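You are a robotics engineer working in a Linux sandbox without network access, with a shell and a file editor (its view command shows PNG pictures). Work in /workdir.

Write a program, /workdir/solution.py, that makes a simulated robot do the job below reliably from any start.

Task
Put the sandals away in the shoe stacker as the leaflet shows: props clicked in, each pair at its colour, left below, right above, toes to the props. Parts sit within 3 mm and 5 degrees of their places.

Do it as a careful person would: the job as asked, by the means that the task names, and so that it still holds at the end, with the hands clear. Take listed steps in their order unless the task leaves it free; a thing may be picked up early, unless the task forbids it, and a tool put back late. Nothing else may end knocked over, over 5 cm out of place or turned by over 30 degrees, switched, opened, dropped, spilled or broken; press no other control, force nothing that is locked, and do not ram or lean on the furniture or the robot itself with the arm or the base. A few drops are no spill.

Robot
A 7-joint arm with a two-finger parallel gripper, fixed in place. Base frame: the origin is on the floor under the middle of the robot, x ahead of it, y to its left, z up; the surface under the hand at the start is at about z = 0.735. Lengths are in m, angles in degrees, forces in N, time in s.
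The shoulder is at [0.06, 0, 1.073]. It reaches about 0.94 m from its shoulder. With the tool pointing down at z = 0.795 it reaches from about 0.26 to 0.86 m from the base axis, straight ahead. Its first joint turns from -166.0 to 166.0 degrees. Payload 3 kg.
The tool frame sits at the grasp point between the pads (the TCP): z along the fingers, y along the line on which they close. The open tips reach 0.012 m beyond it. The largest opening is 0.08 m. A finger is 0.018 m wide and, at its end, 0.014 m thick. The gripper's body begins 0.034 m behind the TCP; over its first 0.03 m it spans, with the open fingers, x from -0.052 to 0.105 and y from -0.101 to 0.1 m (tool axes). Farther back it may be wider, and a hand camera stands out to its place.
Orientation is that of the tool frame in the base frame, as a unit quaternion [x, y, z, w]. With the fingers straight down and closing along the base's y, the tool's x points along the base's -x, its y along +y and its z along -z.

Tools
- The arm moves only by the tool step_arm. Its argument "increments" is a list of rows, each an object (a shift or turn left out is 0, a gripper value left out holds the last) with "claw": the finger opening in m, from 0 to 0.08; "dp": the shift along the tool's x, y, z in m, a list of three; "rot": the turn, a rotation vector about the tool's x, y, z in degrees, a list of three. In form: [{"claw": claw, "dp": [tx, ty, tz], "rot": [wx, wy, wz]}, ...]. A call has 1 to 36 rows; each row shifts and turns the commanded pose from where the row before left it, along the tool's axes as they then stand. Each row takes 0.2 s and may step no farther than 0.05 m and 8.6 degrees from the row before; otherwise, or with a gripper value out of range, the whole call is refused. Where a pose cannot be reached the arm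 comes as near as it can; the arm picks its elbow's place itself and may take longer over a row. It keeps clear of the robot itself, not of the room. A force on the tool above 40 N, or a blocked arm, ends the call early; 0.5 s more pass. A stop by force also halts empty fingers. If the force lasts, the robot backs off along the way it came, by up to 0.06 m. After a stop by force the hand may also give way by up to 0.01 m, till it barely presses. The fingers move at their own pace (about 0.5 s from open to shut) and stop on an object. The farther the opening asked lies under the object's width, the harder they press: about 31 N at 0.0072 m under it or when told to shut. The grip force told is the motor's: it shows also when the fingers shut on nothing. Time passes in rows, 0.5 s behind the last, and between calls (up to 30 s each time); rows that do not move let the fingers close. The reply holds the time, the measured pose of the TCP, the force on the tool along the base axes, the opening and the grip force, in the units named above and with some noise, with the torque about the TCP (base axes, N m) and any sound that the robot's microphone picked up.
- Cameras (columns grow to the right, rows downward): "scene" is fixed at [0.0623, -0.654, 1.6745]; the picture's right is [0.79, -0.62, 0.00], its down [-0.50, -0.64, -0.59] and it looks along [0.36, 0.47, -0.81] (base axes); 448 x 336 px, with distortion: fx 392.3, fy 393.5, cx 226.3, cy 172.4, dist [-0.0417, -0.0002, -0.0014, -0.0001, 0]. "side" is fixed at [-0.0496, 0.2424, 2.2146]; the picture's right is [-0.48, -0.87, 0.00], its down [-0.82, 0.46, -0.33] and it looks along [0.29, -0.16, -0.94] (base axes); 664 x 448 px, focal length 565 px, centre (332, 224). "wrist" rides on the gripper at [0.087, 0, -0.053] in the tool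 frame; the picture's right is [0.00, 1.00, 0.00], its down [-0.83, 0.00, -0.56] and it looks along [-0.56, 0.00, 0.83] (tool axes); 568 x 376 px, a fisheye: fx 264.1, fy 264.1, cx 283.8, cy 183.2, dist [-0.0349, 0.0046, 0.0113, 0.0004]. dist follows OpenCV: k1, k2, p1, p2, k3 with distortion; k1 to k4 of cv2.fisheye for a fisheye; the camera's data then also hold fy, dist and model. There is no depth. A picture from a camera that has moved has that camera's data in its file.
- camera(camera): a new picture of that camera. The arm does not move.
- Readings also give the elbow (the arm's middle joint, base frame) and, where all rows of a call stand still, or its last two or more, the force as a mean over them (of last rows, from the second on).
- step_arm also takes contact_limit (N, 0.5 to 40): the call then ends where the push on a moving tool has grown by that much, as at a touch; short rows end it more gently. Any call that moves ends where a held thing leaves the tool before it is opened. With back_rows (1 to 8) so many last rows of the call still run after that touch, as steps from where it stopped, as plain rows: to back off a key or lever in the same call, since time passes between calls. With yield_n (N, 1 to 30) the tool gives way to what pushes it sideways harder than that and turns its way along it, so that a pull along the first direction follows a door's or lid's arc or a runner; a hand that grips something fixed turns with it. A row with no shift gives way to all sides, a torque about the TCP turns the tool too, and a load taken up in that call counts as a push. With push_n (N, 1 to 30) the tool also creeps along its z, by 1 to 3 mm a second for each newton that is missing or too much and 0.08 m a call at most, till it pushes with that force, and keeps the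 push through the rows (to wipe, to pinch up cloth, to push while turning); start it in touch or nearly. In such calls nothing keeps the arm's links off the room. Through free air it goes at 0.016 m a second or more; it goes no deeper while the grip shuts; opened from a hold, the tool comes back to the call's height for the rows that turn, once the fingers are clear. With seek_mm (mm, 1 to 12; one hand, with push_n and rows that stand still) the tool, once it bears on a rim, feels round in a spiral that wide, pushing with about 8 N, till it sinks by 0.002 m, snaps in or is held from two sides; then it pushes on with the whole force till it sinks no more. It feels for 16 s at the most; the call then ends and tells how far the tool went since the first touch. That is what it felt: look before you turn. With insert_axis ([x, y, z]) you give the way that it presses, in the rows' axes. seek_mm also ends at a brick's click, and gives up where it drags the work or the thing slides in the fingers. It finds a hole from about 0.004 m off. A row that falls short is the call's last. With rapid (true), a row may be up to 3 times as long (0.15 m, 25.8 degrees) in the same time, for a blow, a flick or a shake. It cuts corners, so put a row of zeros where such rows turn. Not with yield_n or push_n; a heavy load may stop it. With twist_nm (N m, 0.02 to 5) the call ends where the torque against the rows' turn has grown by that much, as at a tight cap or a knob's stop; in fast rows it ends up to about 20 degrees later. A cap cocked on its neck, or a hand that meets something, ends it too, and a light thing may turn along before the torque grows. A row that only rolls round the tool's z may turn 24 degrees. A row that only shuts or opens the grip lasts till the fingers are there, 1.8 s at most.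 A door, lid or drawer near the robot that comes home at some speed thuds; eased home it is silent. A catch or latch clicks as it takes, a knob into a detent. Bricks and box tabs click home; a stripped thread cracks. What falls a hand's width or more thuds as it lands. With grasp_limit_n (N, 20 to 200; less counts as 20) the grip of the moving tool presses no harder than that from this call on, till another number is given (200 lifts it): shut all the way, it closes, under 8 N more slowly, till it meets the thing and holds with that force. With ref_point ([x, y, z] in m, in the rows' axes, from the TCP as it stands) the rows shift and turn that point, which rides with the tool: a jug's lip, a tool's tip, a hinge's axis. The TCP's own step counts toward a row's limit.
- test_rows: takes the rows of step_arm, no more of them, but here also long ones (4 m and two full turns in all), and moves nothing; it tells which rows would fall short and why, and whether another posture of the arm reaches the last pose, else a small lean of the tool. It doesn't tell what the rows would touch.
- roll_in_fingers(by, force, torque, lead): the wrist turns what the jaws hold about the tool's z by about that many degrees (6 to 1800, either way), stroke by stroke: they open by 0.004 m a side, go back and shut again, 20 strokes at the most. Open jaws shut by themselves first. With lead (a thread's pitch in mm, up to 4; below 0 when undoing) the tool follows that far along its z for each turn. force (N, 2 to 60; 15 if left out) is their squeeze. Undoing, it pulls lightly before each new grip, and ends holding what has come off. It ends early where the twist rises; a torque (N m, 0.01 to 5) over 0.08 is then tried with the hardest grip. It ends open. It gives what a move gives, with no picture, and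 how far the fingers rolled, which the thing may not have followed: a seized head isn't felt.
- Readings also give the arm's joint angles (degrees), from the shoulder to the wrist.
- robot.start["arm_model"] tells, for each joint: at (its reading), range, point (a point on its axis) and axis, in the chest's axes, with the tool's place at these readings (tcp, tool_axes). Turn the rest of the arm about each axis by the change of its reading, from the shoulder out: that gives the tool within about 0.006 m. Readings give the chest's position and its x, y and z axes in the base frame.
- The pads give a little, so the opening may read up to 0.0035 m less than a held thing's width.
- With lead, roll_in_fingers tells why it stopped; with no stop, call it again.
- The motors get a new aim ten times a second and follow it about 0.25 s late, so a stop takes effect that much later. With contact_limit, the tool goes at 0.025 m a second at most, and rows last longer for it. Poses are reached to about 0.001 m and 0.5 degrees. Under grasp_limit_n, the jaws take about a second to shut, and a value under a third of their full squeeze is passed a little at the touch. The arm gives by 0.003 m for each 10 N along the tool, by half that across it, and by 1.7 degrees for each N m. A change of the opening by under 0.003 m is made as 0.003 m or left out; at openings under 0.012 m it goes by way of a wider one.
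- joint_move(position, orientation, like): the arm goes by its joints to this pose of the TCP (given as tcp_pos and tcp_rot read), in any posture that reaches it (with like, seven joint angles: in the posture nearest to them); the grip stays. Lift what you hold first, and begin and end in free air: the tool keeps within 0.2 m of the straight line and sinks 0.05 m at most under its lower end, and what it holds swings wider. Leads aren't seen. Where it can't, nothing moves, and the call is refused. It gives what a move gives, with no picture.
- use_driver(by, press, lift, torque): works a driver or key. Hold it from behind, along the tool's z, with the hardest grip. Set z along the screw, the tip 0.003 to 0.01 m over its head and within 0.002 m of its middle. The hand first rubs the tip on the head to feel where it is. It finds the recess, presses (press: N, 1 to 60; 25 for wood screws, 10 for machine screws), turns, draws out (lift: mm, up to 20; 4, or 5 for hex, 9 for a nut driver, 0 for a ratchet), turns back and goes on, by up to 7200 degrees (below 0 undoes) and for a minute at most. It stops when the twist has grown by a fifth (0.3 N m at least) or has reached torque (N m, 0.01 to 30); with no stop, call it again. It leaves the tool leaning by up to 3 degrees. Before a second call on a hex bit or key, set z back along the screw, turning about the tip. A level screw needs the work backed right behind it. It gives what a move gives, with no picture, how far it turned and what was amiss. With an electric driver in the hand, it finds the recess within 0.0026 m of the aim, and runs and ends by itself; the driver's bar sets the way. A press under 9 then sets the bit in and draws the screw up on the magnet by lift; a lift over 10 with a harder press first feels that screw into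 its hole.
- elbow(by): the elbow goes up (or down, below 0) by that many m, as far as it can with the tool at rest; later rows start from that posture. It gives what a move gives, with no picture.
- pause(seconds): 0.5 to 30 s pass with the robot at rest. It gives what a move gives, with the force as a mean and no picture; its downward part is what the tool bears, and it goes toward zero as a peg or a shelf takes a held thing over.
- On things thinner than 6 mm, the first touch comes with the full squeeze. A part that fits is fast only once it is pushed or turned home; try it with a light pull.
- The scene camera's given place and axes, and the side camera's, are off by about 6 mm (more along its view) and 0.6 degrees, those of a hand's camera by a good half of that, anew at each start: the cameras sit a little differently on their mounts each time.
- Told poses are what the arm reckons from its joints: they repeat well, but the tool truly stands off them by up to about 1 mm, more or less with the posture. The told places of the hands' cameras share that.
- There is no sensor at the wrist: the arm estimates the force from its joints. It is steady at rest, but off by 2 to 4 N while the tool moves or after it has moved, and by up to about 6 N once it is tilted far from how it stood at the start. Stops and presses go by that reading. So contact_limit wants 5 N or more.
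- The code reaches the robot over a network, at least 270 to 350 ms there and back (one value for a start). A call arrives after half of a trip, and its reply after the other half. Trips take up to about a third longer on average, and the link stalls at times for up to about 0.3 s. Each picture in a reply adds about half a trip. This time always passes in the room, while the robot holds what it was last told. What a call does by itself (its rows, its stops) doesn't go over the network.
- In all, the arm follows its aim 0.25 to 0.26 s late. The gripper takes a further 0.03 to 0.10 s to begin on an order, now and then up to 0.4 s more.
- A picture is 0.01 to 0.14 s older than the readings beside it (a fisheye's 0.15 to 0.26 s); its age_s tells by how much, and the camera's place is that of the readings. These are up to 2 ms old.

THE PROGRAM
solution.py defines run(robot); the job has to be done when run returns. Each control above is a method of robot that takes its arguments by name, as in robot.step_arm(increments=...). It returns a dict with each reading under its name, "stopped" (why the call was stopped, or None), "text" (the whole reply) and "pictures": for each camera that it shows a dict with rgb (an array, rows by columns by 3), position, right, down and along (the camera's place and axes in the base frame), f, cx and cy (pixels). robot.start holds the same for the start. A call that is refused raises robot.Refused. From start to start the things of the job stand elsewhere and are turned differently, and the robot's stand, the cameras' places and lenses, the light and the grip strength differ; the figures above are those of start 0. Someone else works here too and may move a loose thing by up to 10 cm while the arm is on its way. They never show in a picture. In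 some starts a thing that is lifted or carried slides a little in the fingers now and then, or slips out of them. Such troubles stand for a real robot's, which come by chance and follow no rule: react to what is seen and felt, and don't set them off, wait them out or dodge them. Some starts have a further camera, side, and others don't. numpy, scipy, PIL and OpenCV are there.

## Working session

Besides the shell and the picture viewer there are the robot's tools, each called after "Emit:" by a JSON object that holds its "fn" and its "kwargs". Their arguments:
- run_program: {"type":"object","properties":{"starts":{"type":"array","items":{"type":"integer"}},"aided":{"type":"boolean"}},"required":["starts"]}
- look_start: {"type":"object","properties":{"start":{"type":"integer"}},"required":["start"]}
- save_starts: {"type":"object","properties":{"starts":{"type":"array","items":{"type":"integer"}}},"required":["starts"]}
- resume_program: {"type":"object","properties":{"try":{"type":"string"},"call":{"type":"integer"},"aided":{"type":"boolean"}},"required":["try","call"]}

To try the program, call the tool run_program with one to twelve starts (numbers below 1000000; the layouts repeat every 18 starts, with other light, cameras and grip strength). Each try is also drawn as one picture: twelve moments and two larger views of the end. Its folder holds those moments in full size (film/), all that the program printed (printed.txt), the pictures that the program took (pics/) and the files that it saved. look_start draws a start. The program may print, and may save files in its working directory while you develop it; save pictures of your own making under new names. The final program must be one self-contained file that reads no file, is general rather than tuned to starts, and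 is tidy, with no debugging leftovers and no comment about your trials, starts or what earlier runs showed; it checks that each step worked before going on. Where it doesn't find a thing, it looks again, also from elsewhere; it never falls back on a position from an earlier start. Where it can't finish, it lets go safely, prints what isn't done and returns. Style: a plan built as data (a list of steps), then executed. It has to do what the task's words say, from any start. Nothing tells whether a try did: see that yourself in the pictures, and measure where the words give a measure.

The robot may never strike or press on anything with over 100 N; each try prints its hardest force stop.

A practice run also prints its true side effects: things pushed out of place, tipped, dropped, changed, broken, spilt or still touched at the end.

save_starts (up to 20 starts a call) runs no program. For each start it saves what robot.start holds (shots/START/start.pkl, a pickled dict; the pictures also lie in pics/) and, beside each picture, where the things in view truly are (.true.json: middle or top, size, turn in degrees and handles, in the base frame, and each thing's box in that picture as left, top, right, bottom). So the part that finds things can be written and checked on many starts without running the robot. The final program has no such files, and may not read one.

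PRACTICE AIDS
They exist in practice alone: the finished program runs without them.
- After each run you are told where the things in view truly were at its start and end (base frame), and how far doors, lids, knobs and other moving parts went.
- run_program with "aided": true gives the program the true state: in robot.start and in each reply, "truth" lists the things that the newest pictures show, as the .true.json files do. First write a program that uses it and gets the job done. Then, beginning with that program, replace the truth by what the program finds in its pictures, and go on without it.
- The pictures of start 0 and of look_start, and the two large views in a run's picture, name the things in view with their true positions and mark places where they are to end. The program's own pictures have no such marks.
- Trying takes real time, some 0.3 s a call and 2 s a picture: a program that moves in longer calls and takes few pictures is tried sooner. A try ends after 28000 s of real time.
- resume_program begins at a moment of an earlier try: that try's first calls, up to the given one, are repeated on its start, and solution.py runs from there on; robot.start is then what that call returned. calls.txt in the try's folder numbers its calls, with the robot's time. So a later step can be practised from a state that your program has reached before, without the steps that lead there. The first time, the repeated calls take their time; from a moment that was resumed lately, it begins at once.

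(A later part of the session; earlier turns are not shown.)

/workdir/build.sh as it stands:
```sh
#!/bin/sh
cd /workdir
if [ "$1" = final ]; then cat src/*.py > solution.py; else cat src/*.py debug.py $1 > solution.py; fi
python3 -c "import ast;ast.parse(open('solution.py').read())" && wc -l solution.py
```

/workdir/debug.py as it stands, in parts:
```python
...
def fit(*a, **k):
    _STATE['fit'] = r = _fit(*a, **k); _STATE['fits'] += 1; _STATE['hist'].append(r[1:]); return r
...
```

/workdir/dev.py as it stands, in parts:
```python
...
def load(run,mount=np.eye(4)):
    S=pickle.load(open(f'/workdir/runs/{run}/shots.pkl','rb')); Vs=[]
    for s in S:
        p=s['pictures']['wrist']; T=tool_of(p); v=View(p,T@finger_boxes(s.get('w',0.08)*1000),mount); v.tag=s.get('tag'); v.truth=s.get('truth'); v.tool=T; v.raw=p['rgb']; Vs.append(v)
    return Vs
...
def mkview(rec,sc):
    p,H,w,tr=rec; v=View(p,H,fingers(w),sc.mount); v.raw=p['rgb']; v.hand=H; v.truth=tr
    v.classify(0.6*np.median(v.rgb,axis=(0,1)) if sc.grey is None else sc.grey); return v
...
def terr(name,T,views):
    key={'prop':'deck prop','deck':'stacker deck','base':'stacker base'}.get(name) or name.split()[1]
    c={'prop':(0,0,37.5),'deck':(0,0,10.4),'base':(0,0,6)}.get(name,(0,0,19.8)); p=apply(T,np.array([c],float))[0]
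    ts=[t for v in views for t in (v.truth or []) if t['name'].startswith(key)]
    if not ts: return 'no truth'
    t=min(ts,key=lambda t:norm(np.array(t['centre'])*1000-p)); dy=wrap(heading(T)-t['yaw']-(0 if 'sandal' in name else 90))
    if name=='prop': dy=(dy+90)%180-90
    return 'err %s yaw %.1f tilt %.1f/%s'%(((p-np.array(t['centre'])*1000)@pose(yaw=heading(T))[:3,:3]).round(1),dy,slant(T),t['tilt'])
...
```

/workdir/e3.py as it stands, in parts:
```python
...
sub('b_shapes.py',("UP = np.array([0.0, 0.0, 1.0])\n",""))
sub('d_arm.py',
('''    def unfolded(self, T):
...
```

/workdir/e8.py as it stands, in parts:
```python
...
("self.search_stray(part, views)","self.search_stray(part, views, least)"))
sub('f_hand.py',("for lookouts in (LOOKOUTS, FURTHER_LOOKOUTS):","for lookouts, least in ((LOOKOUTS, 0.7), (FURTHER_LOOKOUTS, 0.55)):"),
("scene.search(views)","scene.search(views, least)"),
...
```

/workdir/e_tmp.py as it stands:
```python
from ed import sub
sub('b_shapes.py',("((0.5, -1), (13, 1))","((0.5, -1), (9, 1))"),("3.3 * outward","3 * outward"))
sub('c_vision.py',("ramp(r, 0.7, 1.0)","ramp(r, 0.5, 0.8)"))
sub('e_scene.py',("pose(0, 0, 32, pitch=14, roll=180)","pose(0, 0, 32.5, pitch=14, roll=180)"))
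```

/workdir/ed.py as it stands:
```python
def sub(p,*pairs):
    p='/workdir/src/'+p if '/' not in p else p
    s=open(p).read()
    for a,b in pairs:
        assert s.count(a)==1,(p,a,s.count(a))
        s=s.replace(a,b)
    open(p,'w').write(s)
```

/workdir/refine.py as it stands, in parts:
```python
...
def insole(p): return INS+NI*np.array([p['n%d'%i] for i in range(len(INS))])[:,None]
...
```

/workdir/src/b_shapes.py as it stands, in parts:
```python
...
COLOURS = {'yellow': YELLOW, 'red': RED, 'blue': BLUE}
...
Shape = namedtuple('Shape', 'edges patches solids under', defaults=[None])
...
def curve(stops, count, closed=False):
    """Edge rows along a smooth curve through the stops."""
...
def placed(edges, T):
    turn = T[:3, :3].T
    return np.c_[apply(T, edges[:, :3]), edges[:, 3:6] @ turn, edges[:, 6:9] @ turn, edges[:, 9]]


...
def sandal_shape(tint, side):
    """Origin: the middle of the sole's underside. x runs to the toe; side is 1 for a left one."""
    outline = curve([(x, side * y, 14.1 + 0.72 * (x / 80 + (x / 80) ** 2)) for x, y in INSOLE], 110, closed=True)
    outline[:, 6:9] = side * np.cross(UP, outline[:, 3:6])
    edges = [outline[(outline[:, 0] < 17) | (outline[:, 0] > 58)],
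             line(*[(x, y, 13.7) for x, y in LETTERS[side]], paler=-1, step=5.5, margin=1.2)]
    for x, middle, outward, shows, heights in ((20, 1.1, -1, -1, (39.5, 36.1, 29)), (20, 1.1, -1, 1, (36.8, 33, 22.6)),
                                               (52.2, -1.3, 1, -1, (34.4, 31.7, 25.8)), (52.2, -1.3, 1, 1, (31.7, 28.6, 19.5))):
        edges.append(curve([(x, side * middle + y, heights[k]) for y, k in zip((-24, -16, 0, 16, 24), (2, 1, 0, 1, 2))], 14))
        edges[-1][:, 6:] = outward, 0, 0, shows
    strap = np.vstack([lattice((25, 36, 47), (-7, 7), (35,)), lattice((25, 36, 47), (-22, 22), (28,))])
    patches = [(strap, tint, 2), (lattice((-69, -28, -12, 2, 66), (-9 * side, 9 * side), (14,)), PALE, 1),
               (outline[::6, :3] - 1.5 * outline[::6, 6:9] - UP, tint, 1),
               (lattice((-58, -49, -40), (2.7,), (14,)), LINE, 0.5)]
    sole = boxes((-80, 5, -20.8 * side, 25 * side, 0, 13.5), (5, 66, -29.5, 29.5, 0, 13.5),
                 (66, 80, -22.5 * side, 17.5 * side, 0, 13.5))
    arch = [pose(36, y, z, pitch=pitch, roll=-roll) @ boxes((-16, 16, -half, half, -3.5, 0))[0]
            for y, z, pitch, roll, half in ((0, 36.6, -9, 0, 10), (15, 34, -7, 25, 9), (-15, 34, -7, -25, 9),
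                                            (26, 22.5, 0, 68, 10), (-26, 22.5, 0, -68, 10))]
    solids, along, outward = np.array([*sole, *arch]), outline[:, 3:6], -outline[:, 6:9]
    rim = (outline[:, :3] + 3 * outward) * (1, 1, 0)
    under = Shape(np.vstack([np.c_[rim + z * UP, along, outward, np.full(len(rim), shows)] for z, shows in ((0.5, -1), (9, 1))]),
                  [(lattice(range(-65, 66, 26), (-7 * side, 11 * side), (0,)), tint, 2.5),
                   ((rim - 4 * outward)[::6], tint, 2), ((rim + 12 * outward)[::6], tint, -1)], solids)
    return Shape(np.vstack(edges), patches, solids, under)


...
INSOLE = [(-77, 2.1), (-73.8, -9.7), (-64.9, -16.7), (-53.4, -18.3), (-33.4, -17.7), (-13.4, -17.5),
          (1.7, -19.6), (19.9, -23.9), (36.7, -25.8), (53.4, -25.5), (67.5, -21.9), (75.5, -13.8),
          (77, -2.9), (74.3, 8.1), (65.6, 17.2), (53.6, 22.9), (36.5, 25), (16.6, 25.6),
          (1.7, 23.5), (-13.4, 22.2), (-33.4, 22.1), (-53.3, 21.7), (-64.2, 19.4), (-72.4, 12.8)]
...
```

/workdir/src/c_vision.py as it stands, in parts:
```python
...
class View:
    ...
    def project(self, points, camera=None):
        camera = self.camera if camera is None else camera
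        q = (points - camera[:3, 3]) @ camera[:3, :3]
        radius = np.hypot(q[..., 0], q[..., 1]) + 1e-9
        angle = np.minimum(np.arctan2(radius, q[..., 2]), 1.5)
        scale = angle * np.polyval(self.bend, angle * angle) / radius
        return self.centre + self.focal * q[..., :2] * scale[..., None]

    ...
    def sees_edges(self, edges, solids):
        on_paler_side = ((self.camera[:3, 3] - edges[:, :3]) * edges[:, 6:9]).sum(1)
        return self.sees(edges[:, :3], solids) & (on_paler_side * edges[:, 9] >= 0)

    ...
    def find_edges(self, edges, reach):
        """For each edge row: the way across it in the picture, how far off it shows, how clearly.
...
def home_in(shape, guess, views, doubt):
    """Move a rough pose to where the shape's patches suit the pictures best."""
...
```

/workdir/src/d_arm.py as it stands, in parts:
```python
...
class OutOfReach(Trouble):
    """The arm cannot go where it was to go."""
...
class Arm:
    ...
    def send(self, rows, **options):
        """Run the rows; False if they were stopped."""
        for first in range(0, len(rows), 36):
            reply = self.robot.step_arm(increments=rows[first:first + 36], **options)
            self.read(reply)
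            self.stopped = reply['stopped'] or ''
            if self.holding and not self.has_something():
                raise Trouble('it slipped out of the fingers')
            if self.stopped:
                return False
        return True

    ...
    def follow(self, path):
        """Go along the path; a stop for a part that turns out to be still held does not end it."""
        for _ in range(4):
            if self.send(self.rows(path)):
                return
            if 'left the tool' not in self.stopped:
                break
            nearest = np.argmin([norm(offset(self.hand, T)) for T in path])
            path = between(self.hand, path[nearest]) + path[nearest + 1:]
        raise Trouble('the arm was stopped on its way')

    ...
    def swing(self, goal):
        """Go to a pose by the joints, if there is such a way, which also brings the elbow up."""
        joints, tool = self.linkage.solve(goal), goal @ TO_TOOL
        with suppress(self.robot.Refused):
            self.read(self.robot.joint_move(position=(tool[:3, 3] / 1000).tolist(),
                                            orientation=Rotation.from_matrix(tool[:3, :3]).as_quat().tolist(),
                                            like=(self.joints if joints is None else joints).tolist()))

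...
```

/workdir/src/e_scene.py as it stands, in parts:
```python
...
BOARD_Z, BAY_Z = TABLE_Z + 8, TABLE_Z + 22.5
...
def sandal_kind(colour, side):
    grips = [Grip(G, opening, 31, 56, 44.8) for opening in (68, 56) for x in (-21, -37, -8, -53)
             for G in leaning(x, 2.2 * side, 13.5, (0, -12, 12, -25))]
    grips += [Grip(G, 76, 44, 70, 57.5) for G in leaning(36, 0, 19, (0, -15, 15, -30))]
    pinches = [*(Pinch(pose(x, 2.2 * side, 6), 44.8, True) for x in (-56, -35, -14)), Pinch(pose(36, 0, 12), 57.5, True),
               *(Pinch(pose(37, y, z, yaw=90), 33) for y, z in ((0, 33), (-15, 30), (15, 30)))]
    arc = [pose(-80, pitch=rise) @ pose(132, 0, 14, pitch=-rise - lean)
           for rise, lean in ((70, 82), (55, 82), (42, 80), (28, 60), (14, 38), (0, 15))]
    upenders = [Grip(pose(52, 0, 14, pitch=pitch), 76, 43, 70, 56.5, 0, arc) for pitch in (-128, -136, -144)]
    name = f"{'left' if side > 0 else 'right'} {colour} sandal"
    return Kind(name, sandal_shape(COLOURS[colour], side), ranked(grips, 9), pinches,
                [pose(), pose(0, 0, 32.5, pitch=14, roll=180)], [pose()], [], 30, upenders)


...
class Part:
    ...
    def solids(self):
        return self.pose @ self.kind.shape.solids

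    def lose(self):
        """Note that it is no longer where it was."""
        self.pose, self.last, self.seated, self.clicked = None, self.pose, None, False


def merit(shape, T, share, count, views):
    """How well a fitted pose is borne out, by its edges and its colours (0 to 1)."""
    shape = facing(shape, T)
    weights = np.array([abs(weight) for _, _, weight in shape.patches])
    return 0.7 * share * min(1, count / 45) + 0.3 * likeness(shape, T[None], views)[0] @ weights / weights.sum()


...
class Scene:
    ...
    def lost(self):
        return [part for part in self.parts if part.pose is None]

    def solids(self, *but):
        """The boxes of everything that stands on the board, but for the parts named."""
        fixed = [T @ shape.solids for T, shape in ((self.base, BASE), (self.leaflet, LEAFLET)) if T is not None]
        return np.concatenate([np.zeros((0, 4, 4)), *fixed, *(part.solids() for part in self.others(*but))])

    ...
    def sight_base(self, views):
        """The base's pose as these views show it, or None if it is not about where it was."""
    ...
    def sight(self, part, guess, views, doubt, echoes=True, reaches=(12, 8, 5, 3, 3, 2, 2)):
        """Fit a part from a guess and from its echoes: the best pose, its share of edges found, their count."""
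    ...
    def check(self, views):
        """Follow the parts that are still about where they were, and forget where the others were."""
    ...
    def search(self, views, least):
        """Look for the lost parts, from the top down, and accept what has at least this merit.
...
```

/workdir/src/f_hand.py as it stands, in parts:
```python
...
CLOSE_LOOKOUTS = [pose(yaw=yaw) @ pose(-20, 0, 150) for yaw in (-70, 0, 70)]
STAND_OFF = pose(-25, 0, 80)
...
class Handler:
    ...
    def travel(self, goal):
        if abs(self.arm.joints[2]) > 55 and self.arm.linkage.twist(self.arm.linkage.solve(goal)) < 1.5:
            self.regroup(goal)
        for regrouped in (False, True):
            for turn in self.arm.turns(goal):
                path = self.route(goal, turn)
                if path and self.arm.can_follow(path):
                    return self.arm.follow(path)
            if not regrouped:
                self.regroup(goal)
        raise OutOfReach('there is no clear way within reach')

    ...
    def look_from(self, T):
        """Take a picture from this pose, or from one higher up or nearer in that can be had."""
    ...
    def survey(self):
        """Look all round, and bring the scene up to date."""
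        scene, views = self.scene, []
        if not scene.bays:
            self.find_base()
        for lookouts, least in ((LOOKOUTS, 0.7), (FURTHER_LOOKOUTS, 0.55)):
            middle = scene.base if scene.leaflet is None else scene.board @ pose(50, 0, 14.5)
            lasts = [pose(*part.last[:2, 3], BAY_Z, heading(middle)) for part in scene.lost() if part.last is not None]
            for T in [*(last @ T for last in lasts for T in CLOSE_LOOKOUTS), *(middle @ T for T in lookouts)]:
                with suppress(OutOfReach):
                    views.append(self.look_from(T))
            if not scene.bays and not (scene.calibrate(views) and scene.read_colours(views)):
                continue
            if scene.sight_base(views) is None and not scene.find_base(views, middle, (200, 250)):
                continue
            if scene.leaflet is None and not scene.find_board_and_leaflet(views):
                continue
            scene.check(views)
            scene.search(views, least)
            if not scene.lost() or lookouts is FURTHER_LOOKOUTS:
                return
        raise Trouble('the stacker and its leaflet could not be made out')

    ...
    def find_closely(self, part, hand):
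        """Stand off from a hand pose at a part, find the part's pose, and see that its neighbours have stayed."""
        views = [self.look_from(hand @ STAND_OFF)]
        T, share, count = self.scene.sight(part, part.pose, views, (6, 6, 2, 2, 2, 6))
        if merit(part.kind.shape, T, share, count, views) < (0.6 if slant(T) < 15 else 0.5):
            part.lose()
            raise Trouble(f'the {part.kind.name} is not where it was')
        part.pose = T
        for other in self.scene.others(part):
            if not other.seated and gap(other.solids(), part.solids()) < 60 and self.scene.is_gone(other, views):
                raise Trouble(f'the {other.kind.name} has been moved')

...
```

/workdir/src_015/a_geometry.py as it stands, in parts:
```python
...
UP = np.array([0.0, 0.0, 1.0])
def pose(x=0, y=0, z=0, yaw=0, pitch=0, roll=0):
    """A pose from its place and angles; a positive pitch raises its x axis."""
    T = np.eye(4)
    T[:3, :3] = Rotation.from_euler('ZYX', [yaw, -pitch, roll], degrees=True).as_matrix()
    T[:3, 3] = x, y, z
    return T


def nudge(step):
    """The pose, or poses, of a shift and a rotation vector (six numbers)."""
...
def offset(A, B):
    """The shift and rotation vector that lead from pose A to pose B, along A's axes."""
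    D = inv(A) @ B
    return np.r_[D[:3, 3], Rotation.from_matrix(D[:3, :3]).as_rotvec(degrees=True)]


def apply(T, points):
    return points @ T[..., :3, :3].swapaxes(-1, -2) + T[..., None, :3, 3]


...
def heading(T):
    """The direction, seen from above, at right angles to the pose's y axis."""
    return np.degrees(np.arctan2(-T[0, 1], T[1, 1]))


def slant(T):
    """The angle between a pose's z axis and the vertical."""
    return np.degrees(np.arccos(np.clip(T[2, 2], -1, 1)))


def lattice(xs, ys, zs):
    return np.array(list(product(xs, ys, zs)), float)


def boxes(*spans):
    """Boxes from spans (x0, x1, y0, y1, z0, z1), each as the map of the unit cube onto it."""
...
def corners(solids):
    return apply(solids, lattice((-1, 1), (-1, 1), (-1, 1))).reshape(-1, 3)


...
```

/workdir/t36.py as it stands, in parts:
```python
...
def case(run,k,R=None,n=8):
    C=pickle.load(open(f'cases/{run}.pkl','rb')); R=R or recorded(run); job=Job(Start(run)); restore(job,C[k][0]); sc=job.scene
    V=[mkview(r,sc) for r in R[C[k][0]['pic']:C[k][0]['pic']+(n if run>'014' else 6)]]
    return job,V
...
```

```bash
cd /workdir; export OMP_NUM_THREADS=1; cat > t46.py <<'E'
from dev import *
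G=pickle.load(open('cases/soleup.pkl','rb'))
class S: pass
CASES=[]
for g,rows in G.items():
    if abs(g[2][2]-757)>5 or len(rows)<2: continue
    V=[]
    for r,k,m,grey in rows[:8]:
        sc=S(); sc.mount,sc.grey=m,grey; v=mkview(r,sc); v.k=k; V.append(v)
    T=pose(*g[2],g[3]+180)@pose(pitch=180-g[4],roll=180)@pose(z=-19.8)
    CASES.append([g,V,T])
def under(side,tint,d0=3,z0=0.5,a=0,b=0,d1=3,z1=9):
    sh=sandal_shape(tint,side)
    outline=curve([(x, side*y, 0) for x,y in INSOLE],110,closed=True); out=-side*np.cross(UP,outline[:,3:6]); u=outline[:,:1]/80
    E=np.vstack([np.c_[outline[:,:3]+d*out+(z+a*u*u+b*u)*UP,outline[:,3:6],out,np.full(110,s)] for d,z,s in ((d0,z0,-1),(d1,z1,1))])
    return sh.under._replace(edges=E,solids=sh.solids[:3]@np.diag([.9,.8,.7,1]))
if __name__=='__main__':
  for c in CASES:
    g,V,T=c; best=None
    for side,dy in product((1,-1),(0,180)):
        T0=pose(*g[2],g[3]+dy)@pose(pitch=180-g[4],roll=180)@pose(z=-19.8)
        sh=under(side,COLOURS[g[1].split()[0]]); F,share,n=fit(sh,T0,V,(1,1,1,1,1,1))
        if best is None or share>best[0]: best=share,side,T0,offset(T0,F),dy
    c[2]=best[2]; c.append(best[1]); print(g[:2],'%.2f'%best[0],best[1],best[4],best[3])
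  pickle.dump([(c[2],c[3]) for c in CASES],open('cases/soleup_poses.pkl','wb'))
  x=np.array([3,0.5,0,0,3,9.]); N=np.zeros((len(CASES),6))
  for it,reach in enumerate((6,5,4,3,3,2)):
    obs=[]
    for i,(g,V,T,side) in enumerate(CASES):
        sh=under(side,0,*x); P=T@nudge(N[i]); E=placed(sh.edges,P)
        for v in V:
            seen=v.sees_edges(E,P@sh.solids)
            if seen.sum()<10: continue
            ac,s,st=v.find_edges(E[seen],reach); obs.append((i,v,seen,ac,s+(v.project(E[seen,:3])*ac).sum(1),st))
    def res(y):
        E={s:under(s,0,*y[:6]).edges[:,:3] for s in (1,-1)}; n=y[6:].reshape(-1,6); out=[]
        P=[apply(c[2]@nudge(n[i]),E[c[3]]) for i,c in enumerate(CASES)]
        for i,v,seen,ac,tg,st in obs: out.append(((v.project(P[i][seen])*ac).sum(1)-tg)*np.sqrt(st))
        return np.r_[np.concatenate(out),n.ravel()*6]
    r=least_squares(res,np.r_[x,N.ravel()],loss='cauchy',f_scale=0.7,max_nfev=6); x=r.x[:6]; N=r.x[6:].reshape(-1,6); print(x,np.median(abs(r.fun)),N.mean(0),N.std(0),flush=True)
E
python3 t46.py
```

```text
('016_start79', 'red beach sandal') 0.62 -1 0 [ 0.79 -0.23  1.5   2.06 -0.93 -0.56]
('018_start92', 'red beach sandal') 0.78 -1 0 [-0.24 -0.6   1.7   1.51 -0.65 -0.23]
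('018_start92', 'blue beach sandal') 0.63 -1 0 [-0.21 -0.14  2.4   0.53 -0.72 -0.32]
('018_start96', 'yellow beach sandal') 0.74 1 0 [-0.85 -1.17  2.07  0.52 -0.14  0.39]
('018_start96', 'blue beach sandal') 0.64 1 0 [-0.3  -1.34  2.83  0.52 -0.02  0.13]
('018_start97', 'yellow beach sandal') 0.76 1 0 [-1.69 -0.95  2.26 -0.57 -0.62  0.12]
('018_start97', 'blue beach sandal') 0.67 1 0 [ 0.35 -0.55  2.34  0.08 -0.92  0.15]
('018_start97', 'red beach sandal') 0.81 -1 0 [ 0.44 -0.59  1.75  0.79 -0.49 -0.21]
('018_start97', 'blue beach sandal') 0.75 -1 0 [ 0.03  0.11  1.47 -0.13 -1.05  0.32]
('018_start100', 'yellow beach sandal') 0.61 1 0 [-0.51  0.27  3.01  0.64 -1.47  0.06]
('018_start100', 'yellow beach sandal') 0.71 1 0 [ 0.11  0.46  0.92 -0.66 -0.54  0.21]
('018_start100', 'red beach sandal') 0.83 -1 0 [-0.8   0.83  1.73  0.81 -0.98 -0.24]
('018_start100', 'red beach sandal') 0.72 -1 0 [-0.62  1.01  0.55 -0.33 -1.37  0.09]
('018_start100', 'blue beach sandal') 0.70 -1 0 [ 0.13 -0.31  2.21  1.1  -0.91 -0.24]
('018_start100', 'blue beach sandal') 0.81 -1 0 [-0.32  0.81  2.03  0.71 -0.9  -0.31]
('018_start100', 'blue beach sandal') 0.63 -1 0 [ 0.77 -0.55  1.86 -0.64 -1.6   0.67]
[ 2.38  1.42  1.11  0.61  2.91 10.6 ] 0.3826524911099393 [-0.15  0.   -0.23  1.06 -0.31 -0.02] [0.64 0.78 0.59 2.06 0.3  0.3 ]
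[ 2.33  1.07  1.06  1.12  2.66 11.53] 0.3663057587167756 [-0.01  0.02 -0.02  1.14  0.06 -0.01] [0.66 0.9  0.55 2.48 0.29 0.26]
[ 2.32  0.78  1.1   1.05  2.61 11.4 ] 0.3497496493486949 [ 0.01  0.01  0.25  1.08  0.03 -0.  ] [0.66 0.92 0.56 2.62 0.29 0.26]
[ 2.32  0.77  1.19  1.14  2.59 11.21] 0.32731913623539877 [0.02 0.   0.28 1.11 0.05 0.  ] [0.66 0.93 0.6  2.7  0.28 0.26]
[ 2.33  0.76  1.17  1.14  2.59 11.19] 0.32793990876657375 [ 0.03 -0.    0.29  1.1   0.05  0.01] [0.66 0.93 0.61 2.74 0.28 0.27]
[ 2.32  0.75  1.19  1.16  2.56 11.1 ] 0.2988571834363398 [ 0.05 -0.01  0.31  1.06  0.05  0.01] [0.65 0.93 0.64 2.8  0.27 0.27]
```

```bash
cd /workdir; export OMP_NUM_THREADS=1; python3 - <<'E'
from ed import sub
sub('b_shapes.py',("""    solids, along, outward = np.array([*sole, *arch]), outline[:, 3:6], -outline[:, 6:9]
    rim = (outline[:, :3] + 3 * outward) * (1, 1, 0)
    under = Shape(np.vstack([np.c_[rim + z * UP, along, outward, np.full(len(rim), shows)] for z, shows in ((0.5, -1), (9, 1))]),
                  [(lattice(range(-65, 66, 26), (-7 * side, 11 * side), (0,)), tint, 2.5),
                   ((rim - 4 * outward)[::6], tint, 2), ((rim + 12 * outward)[::6], tint, -1)], solids)
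    return Shape(np.vstack(edges), patches, solids, under)
""","""    return Shape(np.vstack(edges), patches, np.array([*sole, *arch]), outsole_shape(outline, tint, side))


def outsole_shape(insole, tint, side):
    \"\"\"A sandal as it shows from below, from the outline of its insole.\"\"\"
    along, outward = insole[:, 3:6], -insole[:, 6:9]
    rim = insole[:, :3] + 2.4 * outward - 13 * UP
    edges = [np.c_[rim + z * UP, along, outward, np.full(len(rim), shows)] for z, shows in ((0, -1), (10.2, 1))]
    patches = [(lattice(range(-65, 66, 26), (-7 * side, 11 * side), (0,)), tint, 2.5),
               ((rim - 4 * outward)[::6], tint, 2), ((rim + 12 * outward)[::6], tint, -1)]
    return Shape(np.vstack(edges), patches, boxes((-70, 70, -14, 14, 3, 12)))
"""))
sub('e_scene.py',("pose(0, 0, 32.5, pitch=14, roll=180)","pose(0, 0, 33, pitch=14.5, roll=180)"))
E
cat > t47.py <<'E'
from dev import *
G=pickle.load(open('cases/soleup.pkl','rb')); P=pickle.load(open('cases/soleup_poses.pkl','rb'))
class S: pass
i=0
for g,rows in G.items():
    if abs(g[2][2]-757)>5 or len(rows)<2: continue
    T,side=P[i]; i+=1; V=[]
    for r,k,m,grey in rows:
        sc=S(); sc.mount,sc.grey=m,grey; v=mkview(r,sc); v.k=k; V.append(v)
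    sh=sandal_shape(COLOURS[g[1].split()[0]],side); doubt=np.array((5,5,7,10,10,7))
    F,share,n=fit(sh,home_in(sh,T,V[:8],doubt),V[:8],doubt,(),(12,8,5,3,3,2,2))
    print(g[:2],'share %.2f merit %.2f'%(share,merit(sh,F,share,n,V[:8])),offset(T,F).round(1),'low %.1f'%(corners(F@sh.solids)[:,2].min()-743))
    for v in V:
        if norm(v.hand[:3,3]-T[:3,3])<125:
            A,share,n=fit(sh,F,[v],(6,6,2,2,2,6),(),(12,8,5,3,3,2,2)); print('      ',v.k,'share %.2f merit %.2f'%(share,merit(sh,A,share,n,[v])),offset(F,A).round(1))
E
python3 t47.py
```

```text
('016_start79', 'red beach sandal') share 0.63 merit 0.71 [ 1.2 -0.2  1.   5.3  0.1  0.1] low -3.2
('018_start92', 'red beach sandal') share 0.80 merit 0.81 [ 0.2 -0.1  0.1  3.5 -0.1 -0.2] low -1.8
       88 share 0.79 merit 0.70 [ 2.8 -1.  -0.8 -1.6 -0.7  0.3]
('018_start92', 'blue beach sandal') share 0.75 merit 0.72 [ 0.8  0.9  1.   4.8 -0.4 -0.4] low -2.5
('018_start96', 'yellow beach sandal') share 0.77 merit 0.65 [-0.2 -1.1  0.5  1.   0.   0.2] low -1.7
       42 share 0.82 merit 0.63 [ 1.8  1.2 -1.1  2.  -0.6 -0.3]
('018_start96', 'blue beach sandal') share 0.72 merit 0.73 [ 0.  -0.7  1.4  3.3  0.3 -0.2] low -3.7
('018_start97', 'yellow beach sandal') share 0.81 merit 0.66 [-0.9 -1.5  0.1 -3.3 -0.2  0.1] low -1.8
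       42 share 0.88 merit 0.68 [ 2.7  0.6 -0.9  1.1 -0.4  0. ]
('018_start97', 'blue beach sandal') share 0.76 merit 0.74 [ 0.8 -1.2  0.7 -1.9 -0.4  0.3] low -1.3
('018_start97', 'red beach sandal') share 0.83 merit 0.82 [ 0.7 -0.1  0.1  2.4 -0.2 -0.2] low -1.0
       108 share 0.77 merit 0.68 [ 3.  -0.9 -0.6 -0.9 -0.6  0.6]
('018_start97', 'blue beach sandal') share 0.84 merit 0.78 [-0.7  0.5  0.1  0.9 -0.4  0.3] low -0.7
       126 share 0.79 merit 0.65 [ 2.3 -0.5 -0.9  0.2 -0.4  0.3]
('018_start100', 'yellow beach sandal') share 0.65 merit 0.64 [-0.4  0.9  1.7  2.5 -1.  -0.2] low -1.3
       43 share 0.51 merit 0.52 [-2.7 -1.9 -2.   0.3 -1.8  4.2]
       44 share 0.69 merit 0.69 [-1.   1.   0.8  0.   0.  -0.7]
('018_start100', 'yellow beach sandal') share 0.20 merit 0.30 [ 3.8 -9.8 25.2 -5.2 14.3  6.7] low -42.1
       135 share 0.25 merit 0.31 [-0.9  0.5 -0.7 -0.   0.7  1.7]
       136 share 0.34 merit 0.40 [ 1.  -0.8  0.8 -0.4 -2.  -3.7]
('018_start100', 'red beach sandal') share 0.83 merit 0.79 [-0.7  1.  -0.1  2.2 -0.8  0.1] low -0.6
       196 share 0.89 merit 0.88 [-0.7  0.  -0.2  0.7  0.2 -0.1]
('018_start100', 'red beach sandal') share 0.46 merit 0.52 [-3.7  1.6  5.3  7.6  6.2  0.4] low -17.0
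       198 share 0.57 merit 0.62 [ 1.6  0.3 -0.  -0.4 -1.2 -0.1]
       199 share 0.77 merit 0.68 [-5.8  1.1 -6.6 -3.1 -5.6 -0.4]
('018_start100', 'blue beach sandal') share 0.71 merit 0.70 [-0.1 -0.1  0.6  2.5 -0.4 -0.3] low -1.6
       217 share 0.75 merit 0.76 [-0.1  0.2 -0.1  0.5 -0.1  0.1]
('018_start100', 'blue beach sandal') share 0.79 merit 0.76 [-0.6  1.   0.   2.5 -0.4 -0.1] low -1.1
       229 share 0.86 merit 0.84 [ 0.  -0.1 -0.1  0.3 -0.4 -0.2]
('018_start100', 'blue beach sandal') share 0.30 merit 0.42 [-2.3  0.7 21.9 13.  10.4 -6.4] low -39.2
       231 share 0.31 merit 0.41 [-0.3 -0.  -0.3  0.   0.1 -0.2]
       232 share 0.29 merit 0.41 [ 0.7 -2.1  0.6 -0.3  0.2 -3.6]
```

```bash
cd /workdir; grep -h "out of reach" runs/01[4-8]*/log.txt | cut -c1-260 | head -20; grep -c "out of reach" runs/01[4-8]*/log.txt | grep -v ":0"; python3 - <<'E'
import pickle
for n,kw,r in pickle.load(open('runs/018_start92/tape.pkl','rb')):
    if isinstance(r,str): print(n,kw,r)
    elif 'out of reach' in r['text']: print(n,len(kw.get('increments',[])),r['stopped'],r['text'][:900])
E
```

```text
[154 p31 281.0]    >> step_arm ['out of reach, approached as far as the arm can: row 7 (row 7: joint 1 at its end (1 is at the shoulder); short'] F [0.2, 0.1, -1.0]
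runs/018_start92/log.txt:1
joint_move {'position': [0.47964365246663565, -0.0067555895939727315, 1.08], 'orientation': [0.9481182636388816, -0.31791784812179413, 0.0, 0.0], 'like': [-0.9617390206506437, -22.596998322658237, -0.0031694024847330545, 140.9082349370475, -0.005623569054584787, 61.68863844413091, -143.8770400004283]} REFUSED it found no way there; nothing moved
step_arm 30 None time: 281.0
tcp_pos: [0.4637, 0.1927, 0.9772]
tcp_rot: [-0.512, 0.612, -0.388, -0.461]
ft_force: [0.2, 0.1, -1.0]
moment: [-0.48, 0.1, -0.04]
grip_width: 0.034
grasp_force: 11.4
joint angles: [163.6, -81.2, -90.8, 99.8, -71.7, 161.7, 10.4]
elbow: [0.3829, -0.0091, 1.1201]
out of reach, approached as far as the arm can: row 7 (row 7: joint 1 at its end (1 is at the shoulder); short by 0.004 m and 3.0 degrees)
joints allow a turn about the tool's z of: [110.0, -220.0]
chest position: [-0.0001, -0.0001, 1.073]
chest axes: [[1.0, 0.0, 0.0], [0.0, 1.0, 0.0], [0.0, 0.0, 1.0]]
```

```bash
cd /workdir; export OMP_NUM_THREADS=1; python3 - <<'E'
from ed import sub
sub('d_arm.py',("""            self.stopped = reply['stopped'] or ''
""","""            self.stopped = reply['stopped'] or 'out of reach' * ('out of reach' in reply['text'])
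"""),("""                return
            if 'left the tool' not in self.stopped:
""","""                return
            if self.stopped == 'out of reach':
                raise OutOfReach('the arm fell short of its way')
            if 'left the tool' not in self.stopped:
"""))
sub('f_hand.py',("""        self.arm.follow(path)
        self.arm.swing(pose(*home[:3, 3], heading(goal) + goal_turn))
""","""        with suppress(OutOfReach):
            self.arm.follow(path)
        if self.arm.hand[2, 3] > BAY_Z + 200:
            self.arm.swing(pose(*home[:3, 3], heading(goal) + goal_turn))
"""),("""        \"\"\"Stand off from a hand pose at a part, find the part's pose, and see that its neighbours have stayed.\"\"\"
        views = [self.look_from(hand @ STAND_OFF)]
        T, share, count = self.scene.sight(part, part.pose, views, (6, 6, 2, 2, 2, 6))
        if merit(part.kind.shape, T, share, count, views) < (0.6 if slant(T) < 15 else 0.5):
            part.lose()
""","""        \"\"\"Find a part's pose from behind a hand pose or, if in doubt, from above; see that its neighbours stay.\"\"\"
        views, above = [], pose(*part.pose[:2, 3], BAY_Z, heading(hand)) @ CLOSE_LOOKOUTS[1]
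        for lookout in (hand @ STAND_OFF, above):
            views.append(self.look_from(lookout))
            T, share, count = self.scene.sight(part, part.pose, views, (6, 6, 2, 2, 2, 6))
            if merit(part.kind.shape, T, share, count, views) > (0.5 if views[1:] and slant(T) > 15 else 0.6):
                break
        else:
            part.lose()
"""))
E
cat > t48.py <<'E'
from t36 import *
for run,k in (('018_start96',2),('018_start96',1),('018_start100',1),('018_start97',1),('016_start79',4)):
    job,V=case(run,k,n=11); sc=job.scene; sc.sight_base(V); sc.check(V); L=sc.lost(); t=time.process_time(); sc.search(V,0.7); a=[p.pose is not None for p in L]; sc.search(V,0.55)
    for p in L:
        if p.pose is None: print(run,k,'MISSING'); continue
        _,sh,n=sc.sight(p,p.pose,V,(1,1,1,1,1,1),False,(2,)); print(run,k,p.kind.name,a,'merit %.2f'%merit(p.kind.shape,p.pose,sh,n,V),terr(p.kind.name,p.pose,V),'%.0fs'%(time.process_time()-t),flush=True)
E
python3 t48.py
```

```text
018_start96 2 left blue sandal [True] merit 0.73 err [-0.5 -1.8 -1.3] yaw -178.8 tilt 164.6/165 61s
018_start96 1 left yellow sandal [False] merit 0.65 err [-0.1 -1.2 -0.4] yaw -180.0 tilt 165.1/165 156s
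018_start100 1 left yellow sandal [False] merit 0.68 err [ 0.4  1.4 -3.1] yaw 179.6 tilt 170.3/172 177s
018_start97 1 left yellow sandal [False] merit 0.69 err [ 0.7 -0.1  0.1] yaw 178.6 tilt 164.6/165 136s
Still running in the background as job /tmp/bash_jobs.1000/4a1c806ba43c (pid 8377).
```

```bash
cd /workdir; sleep 20; cat /tmp/bash_jobs.1000/4a1c806ba43c/stdout | tail -2; ./build.sh
```

```text
018_start100 1 left yellow sandal [False] merit 0.68 err [ 0.4  1.4 -3.1] yaw 179.6 tilt 170.3/172 177s
018_start97 1 left yellow sandal [False] merit 0.69 err [ 0.7 -0.1  0.1] yaw 178.6 tilt 164.6/165 136s
1650 solution.py
```

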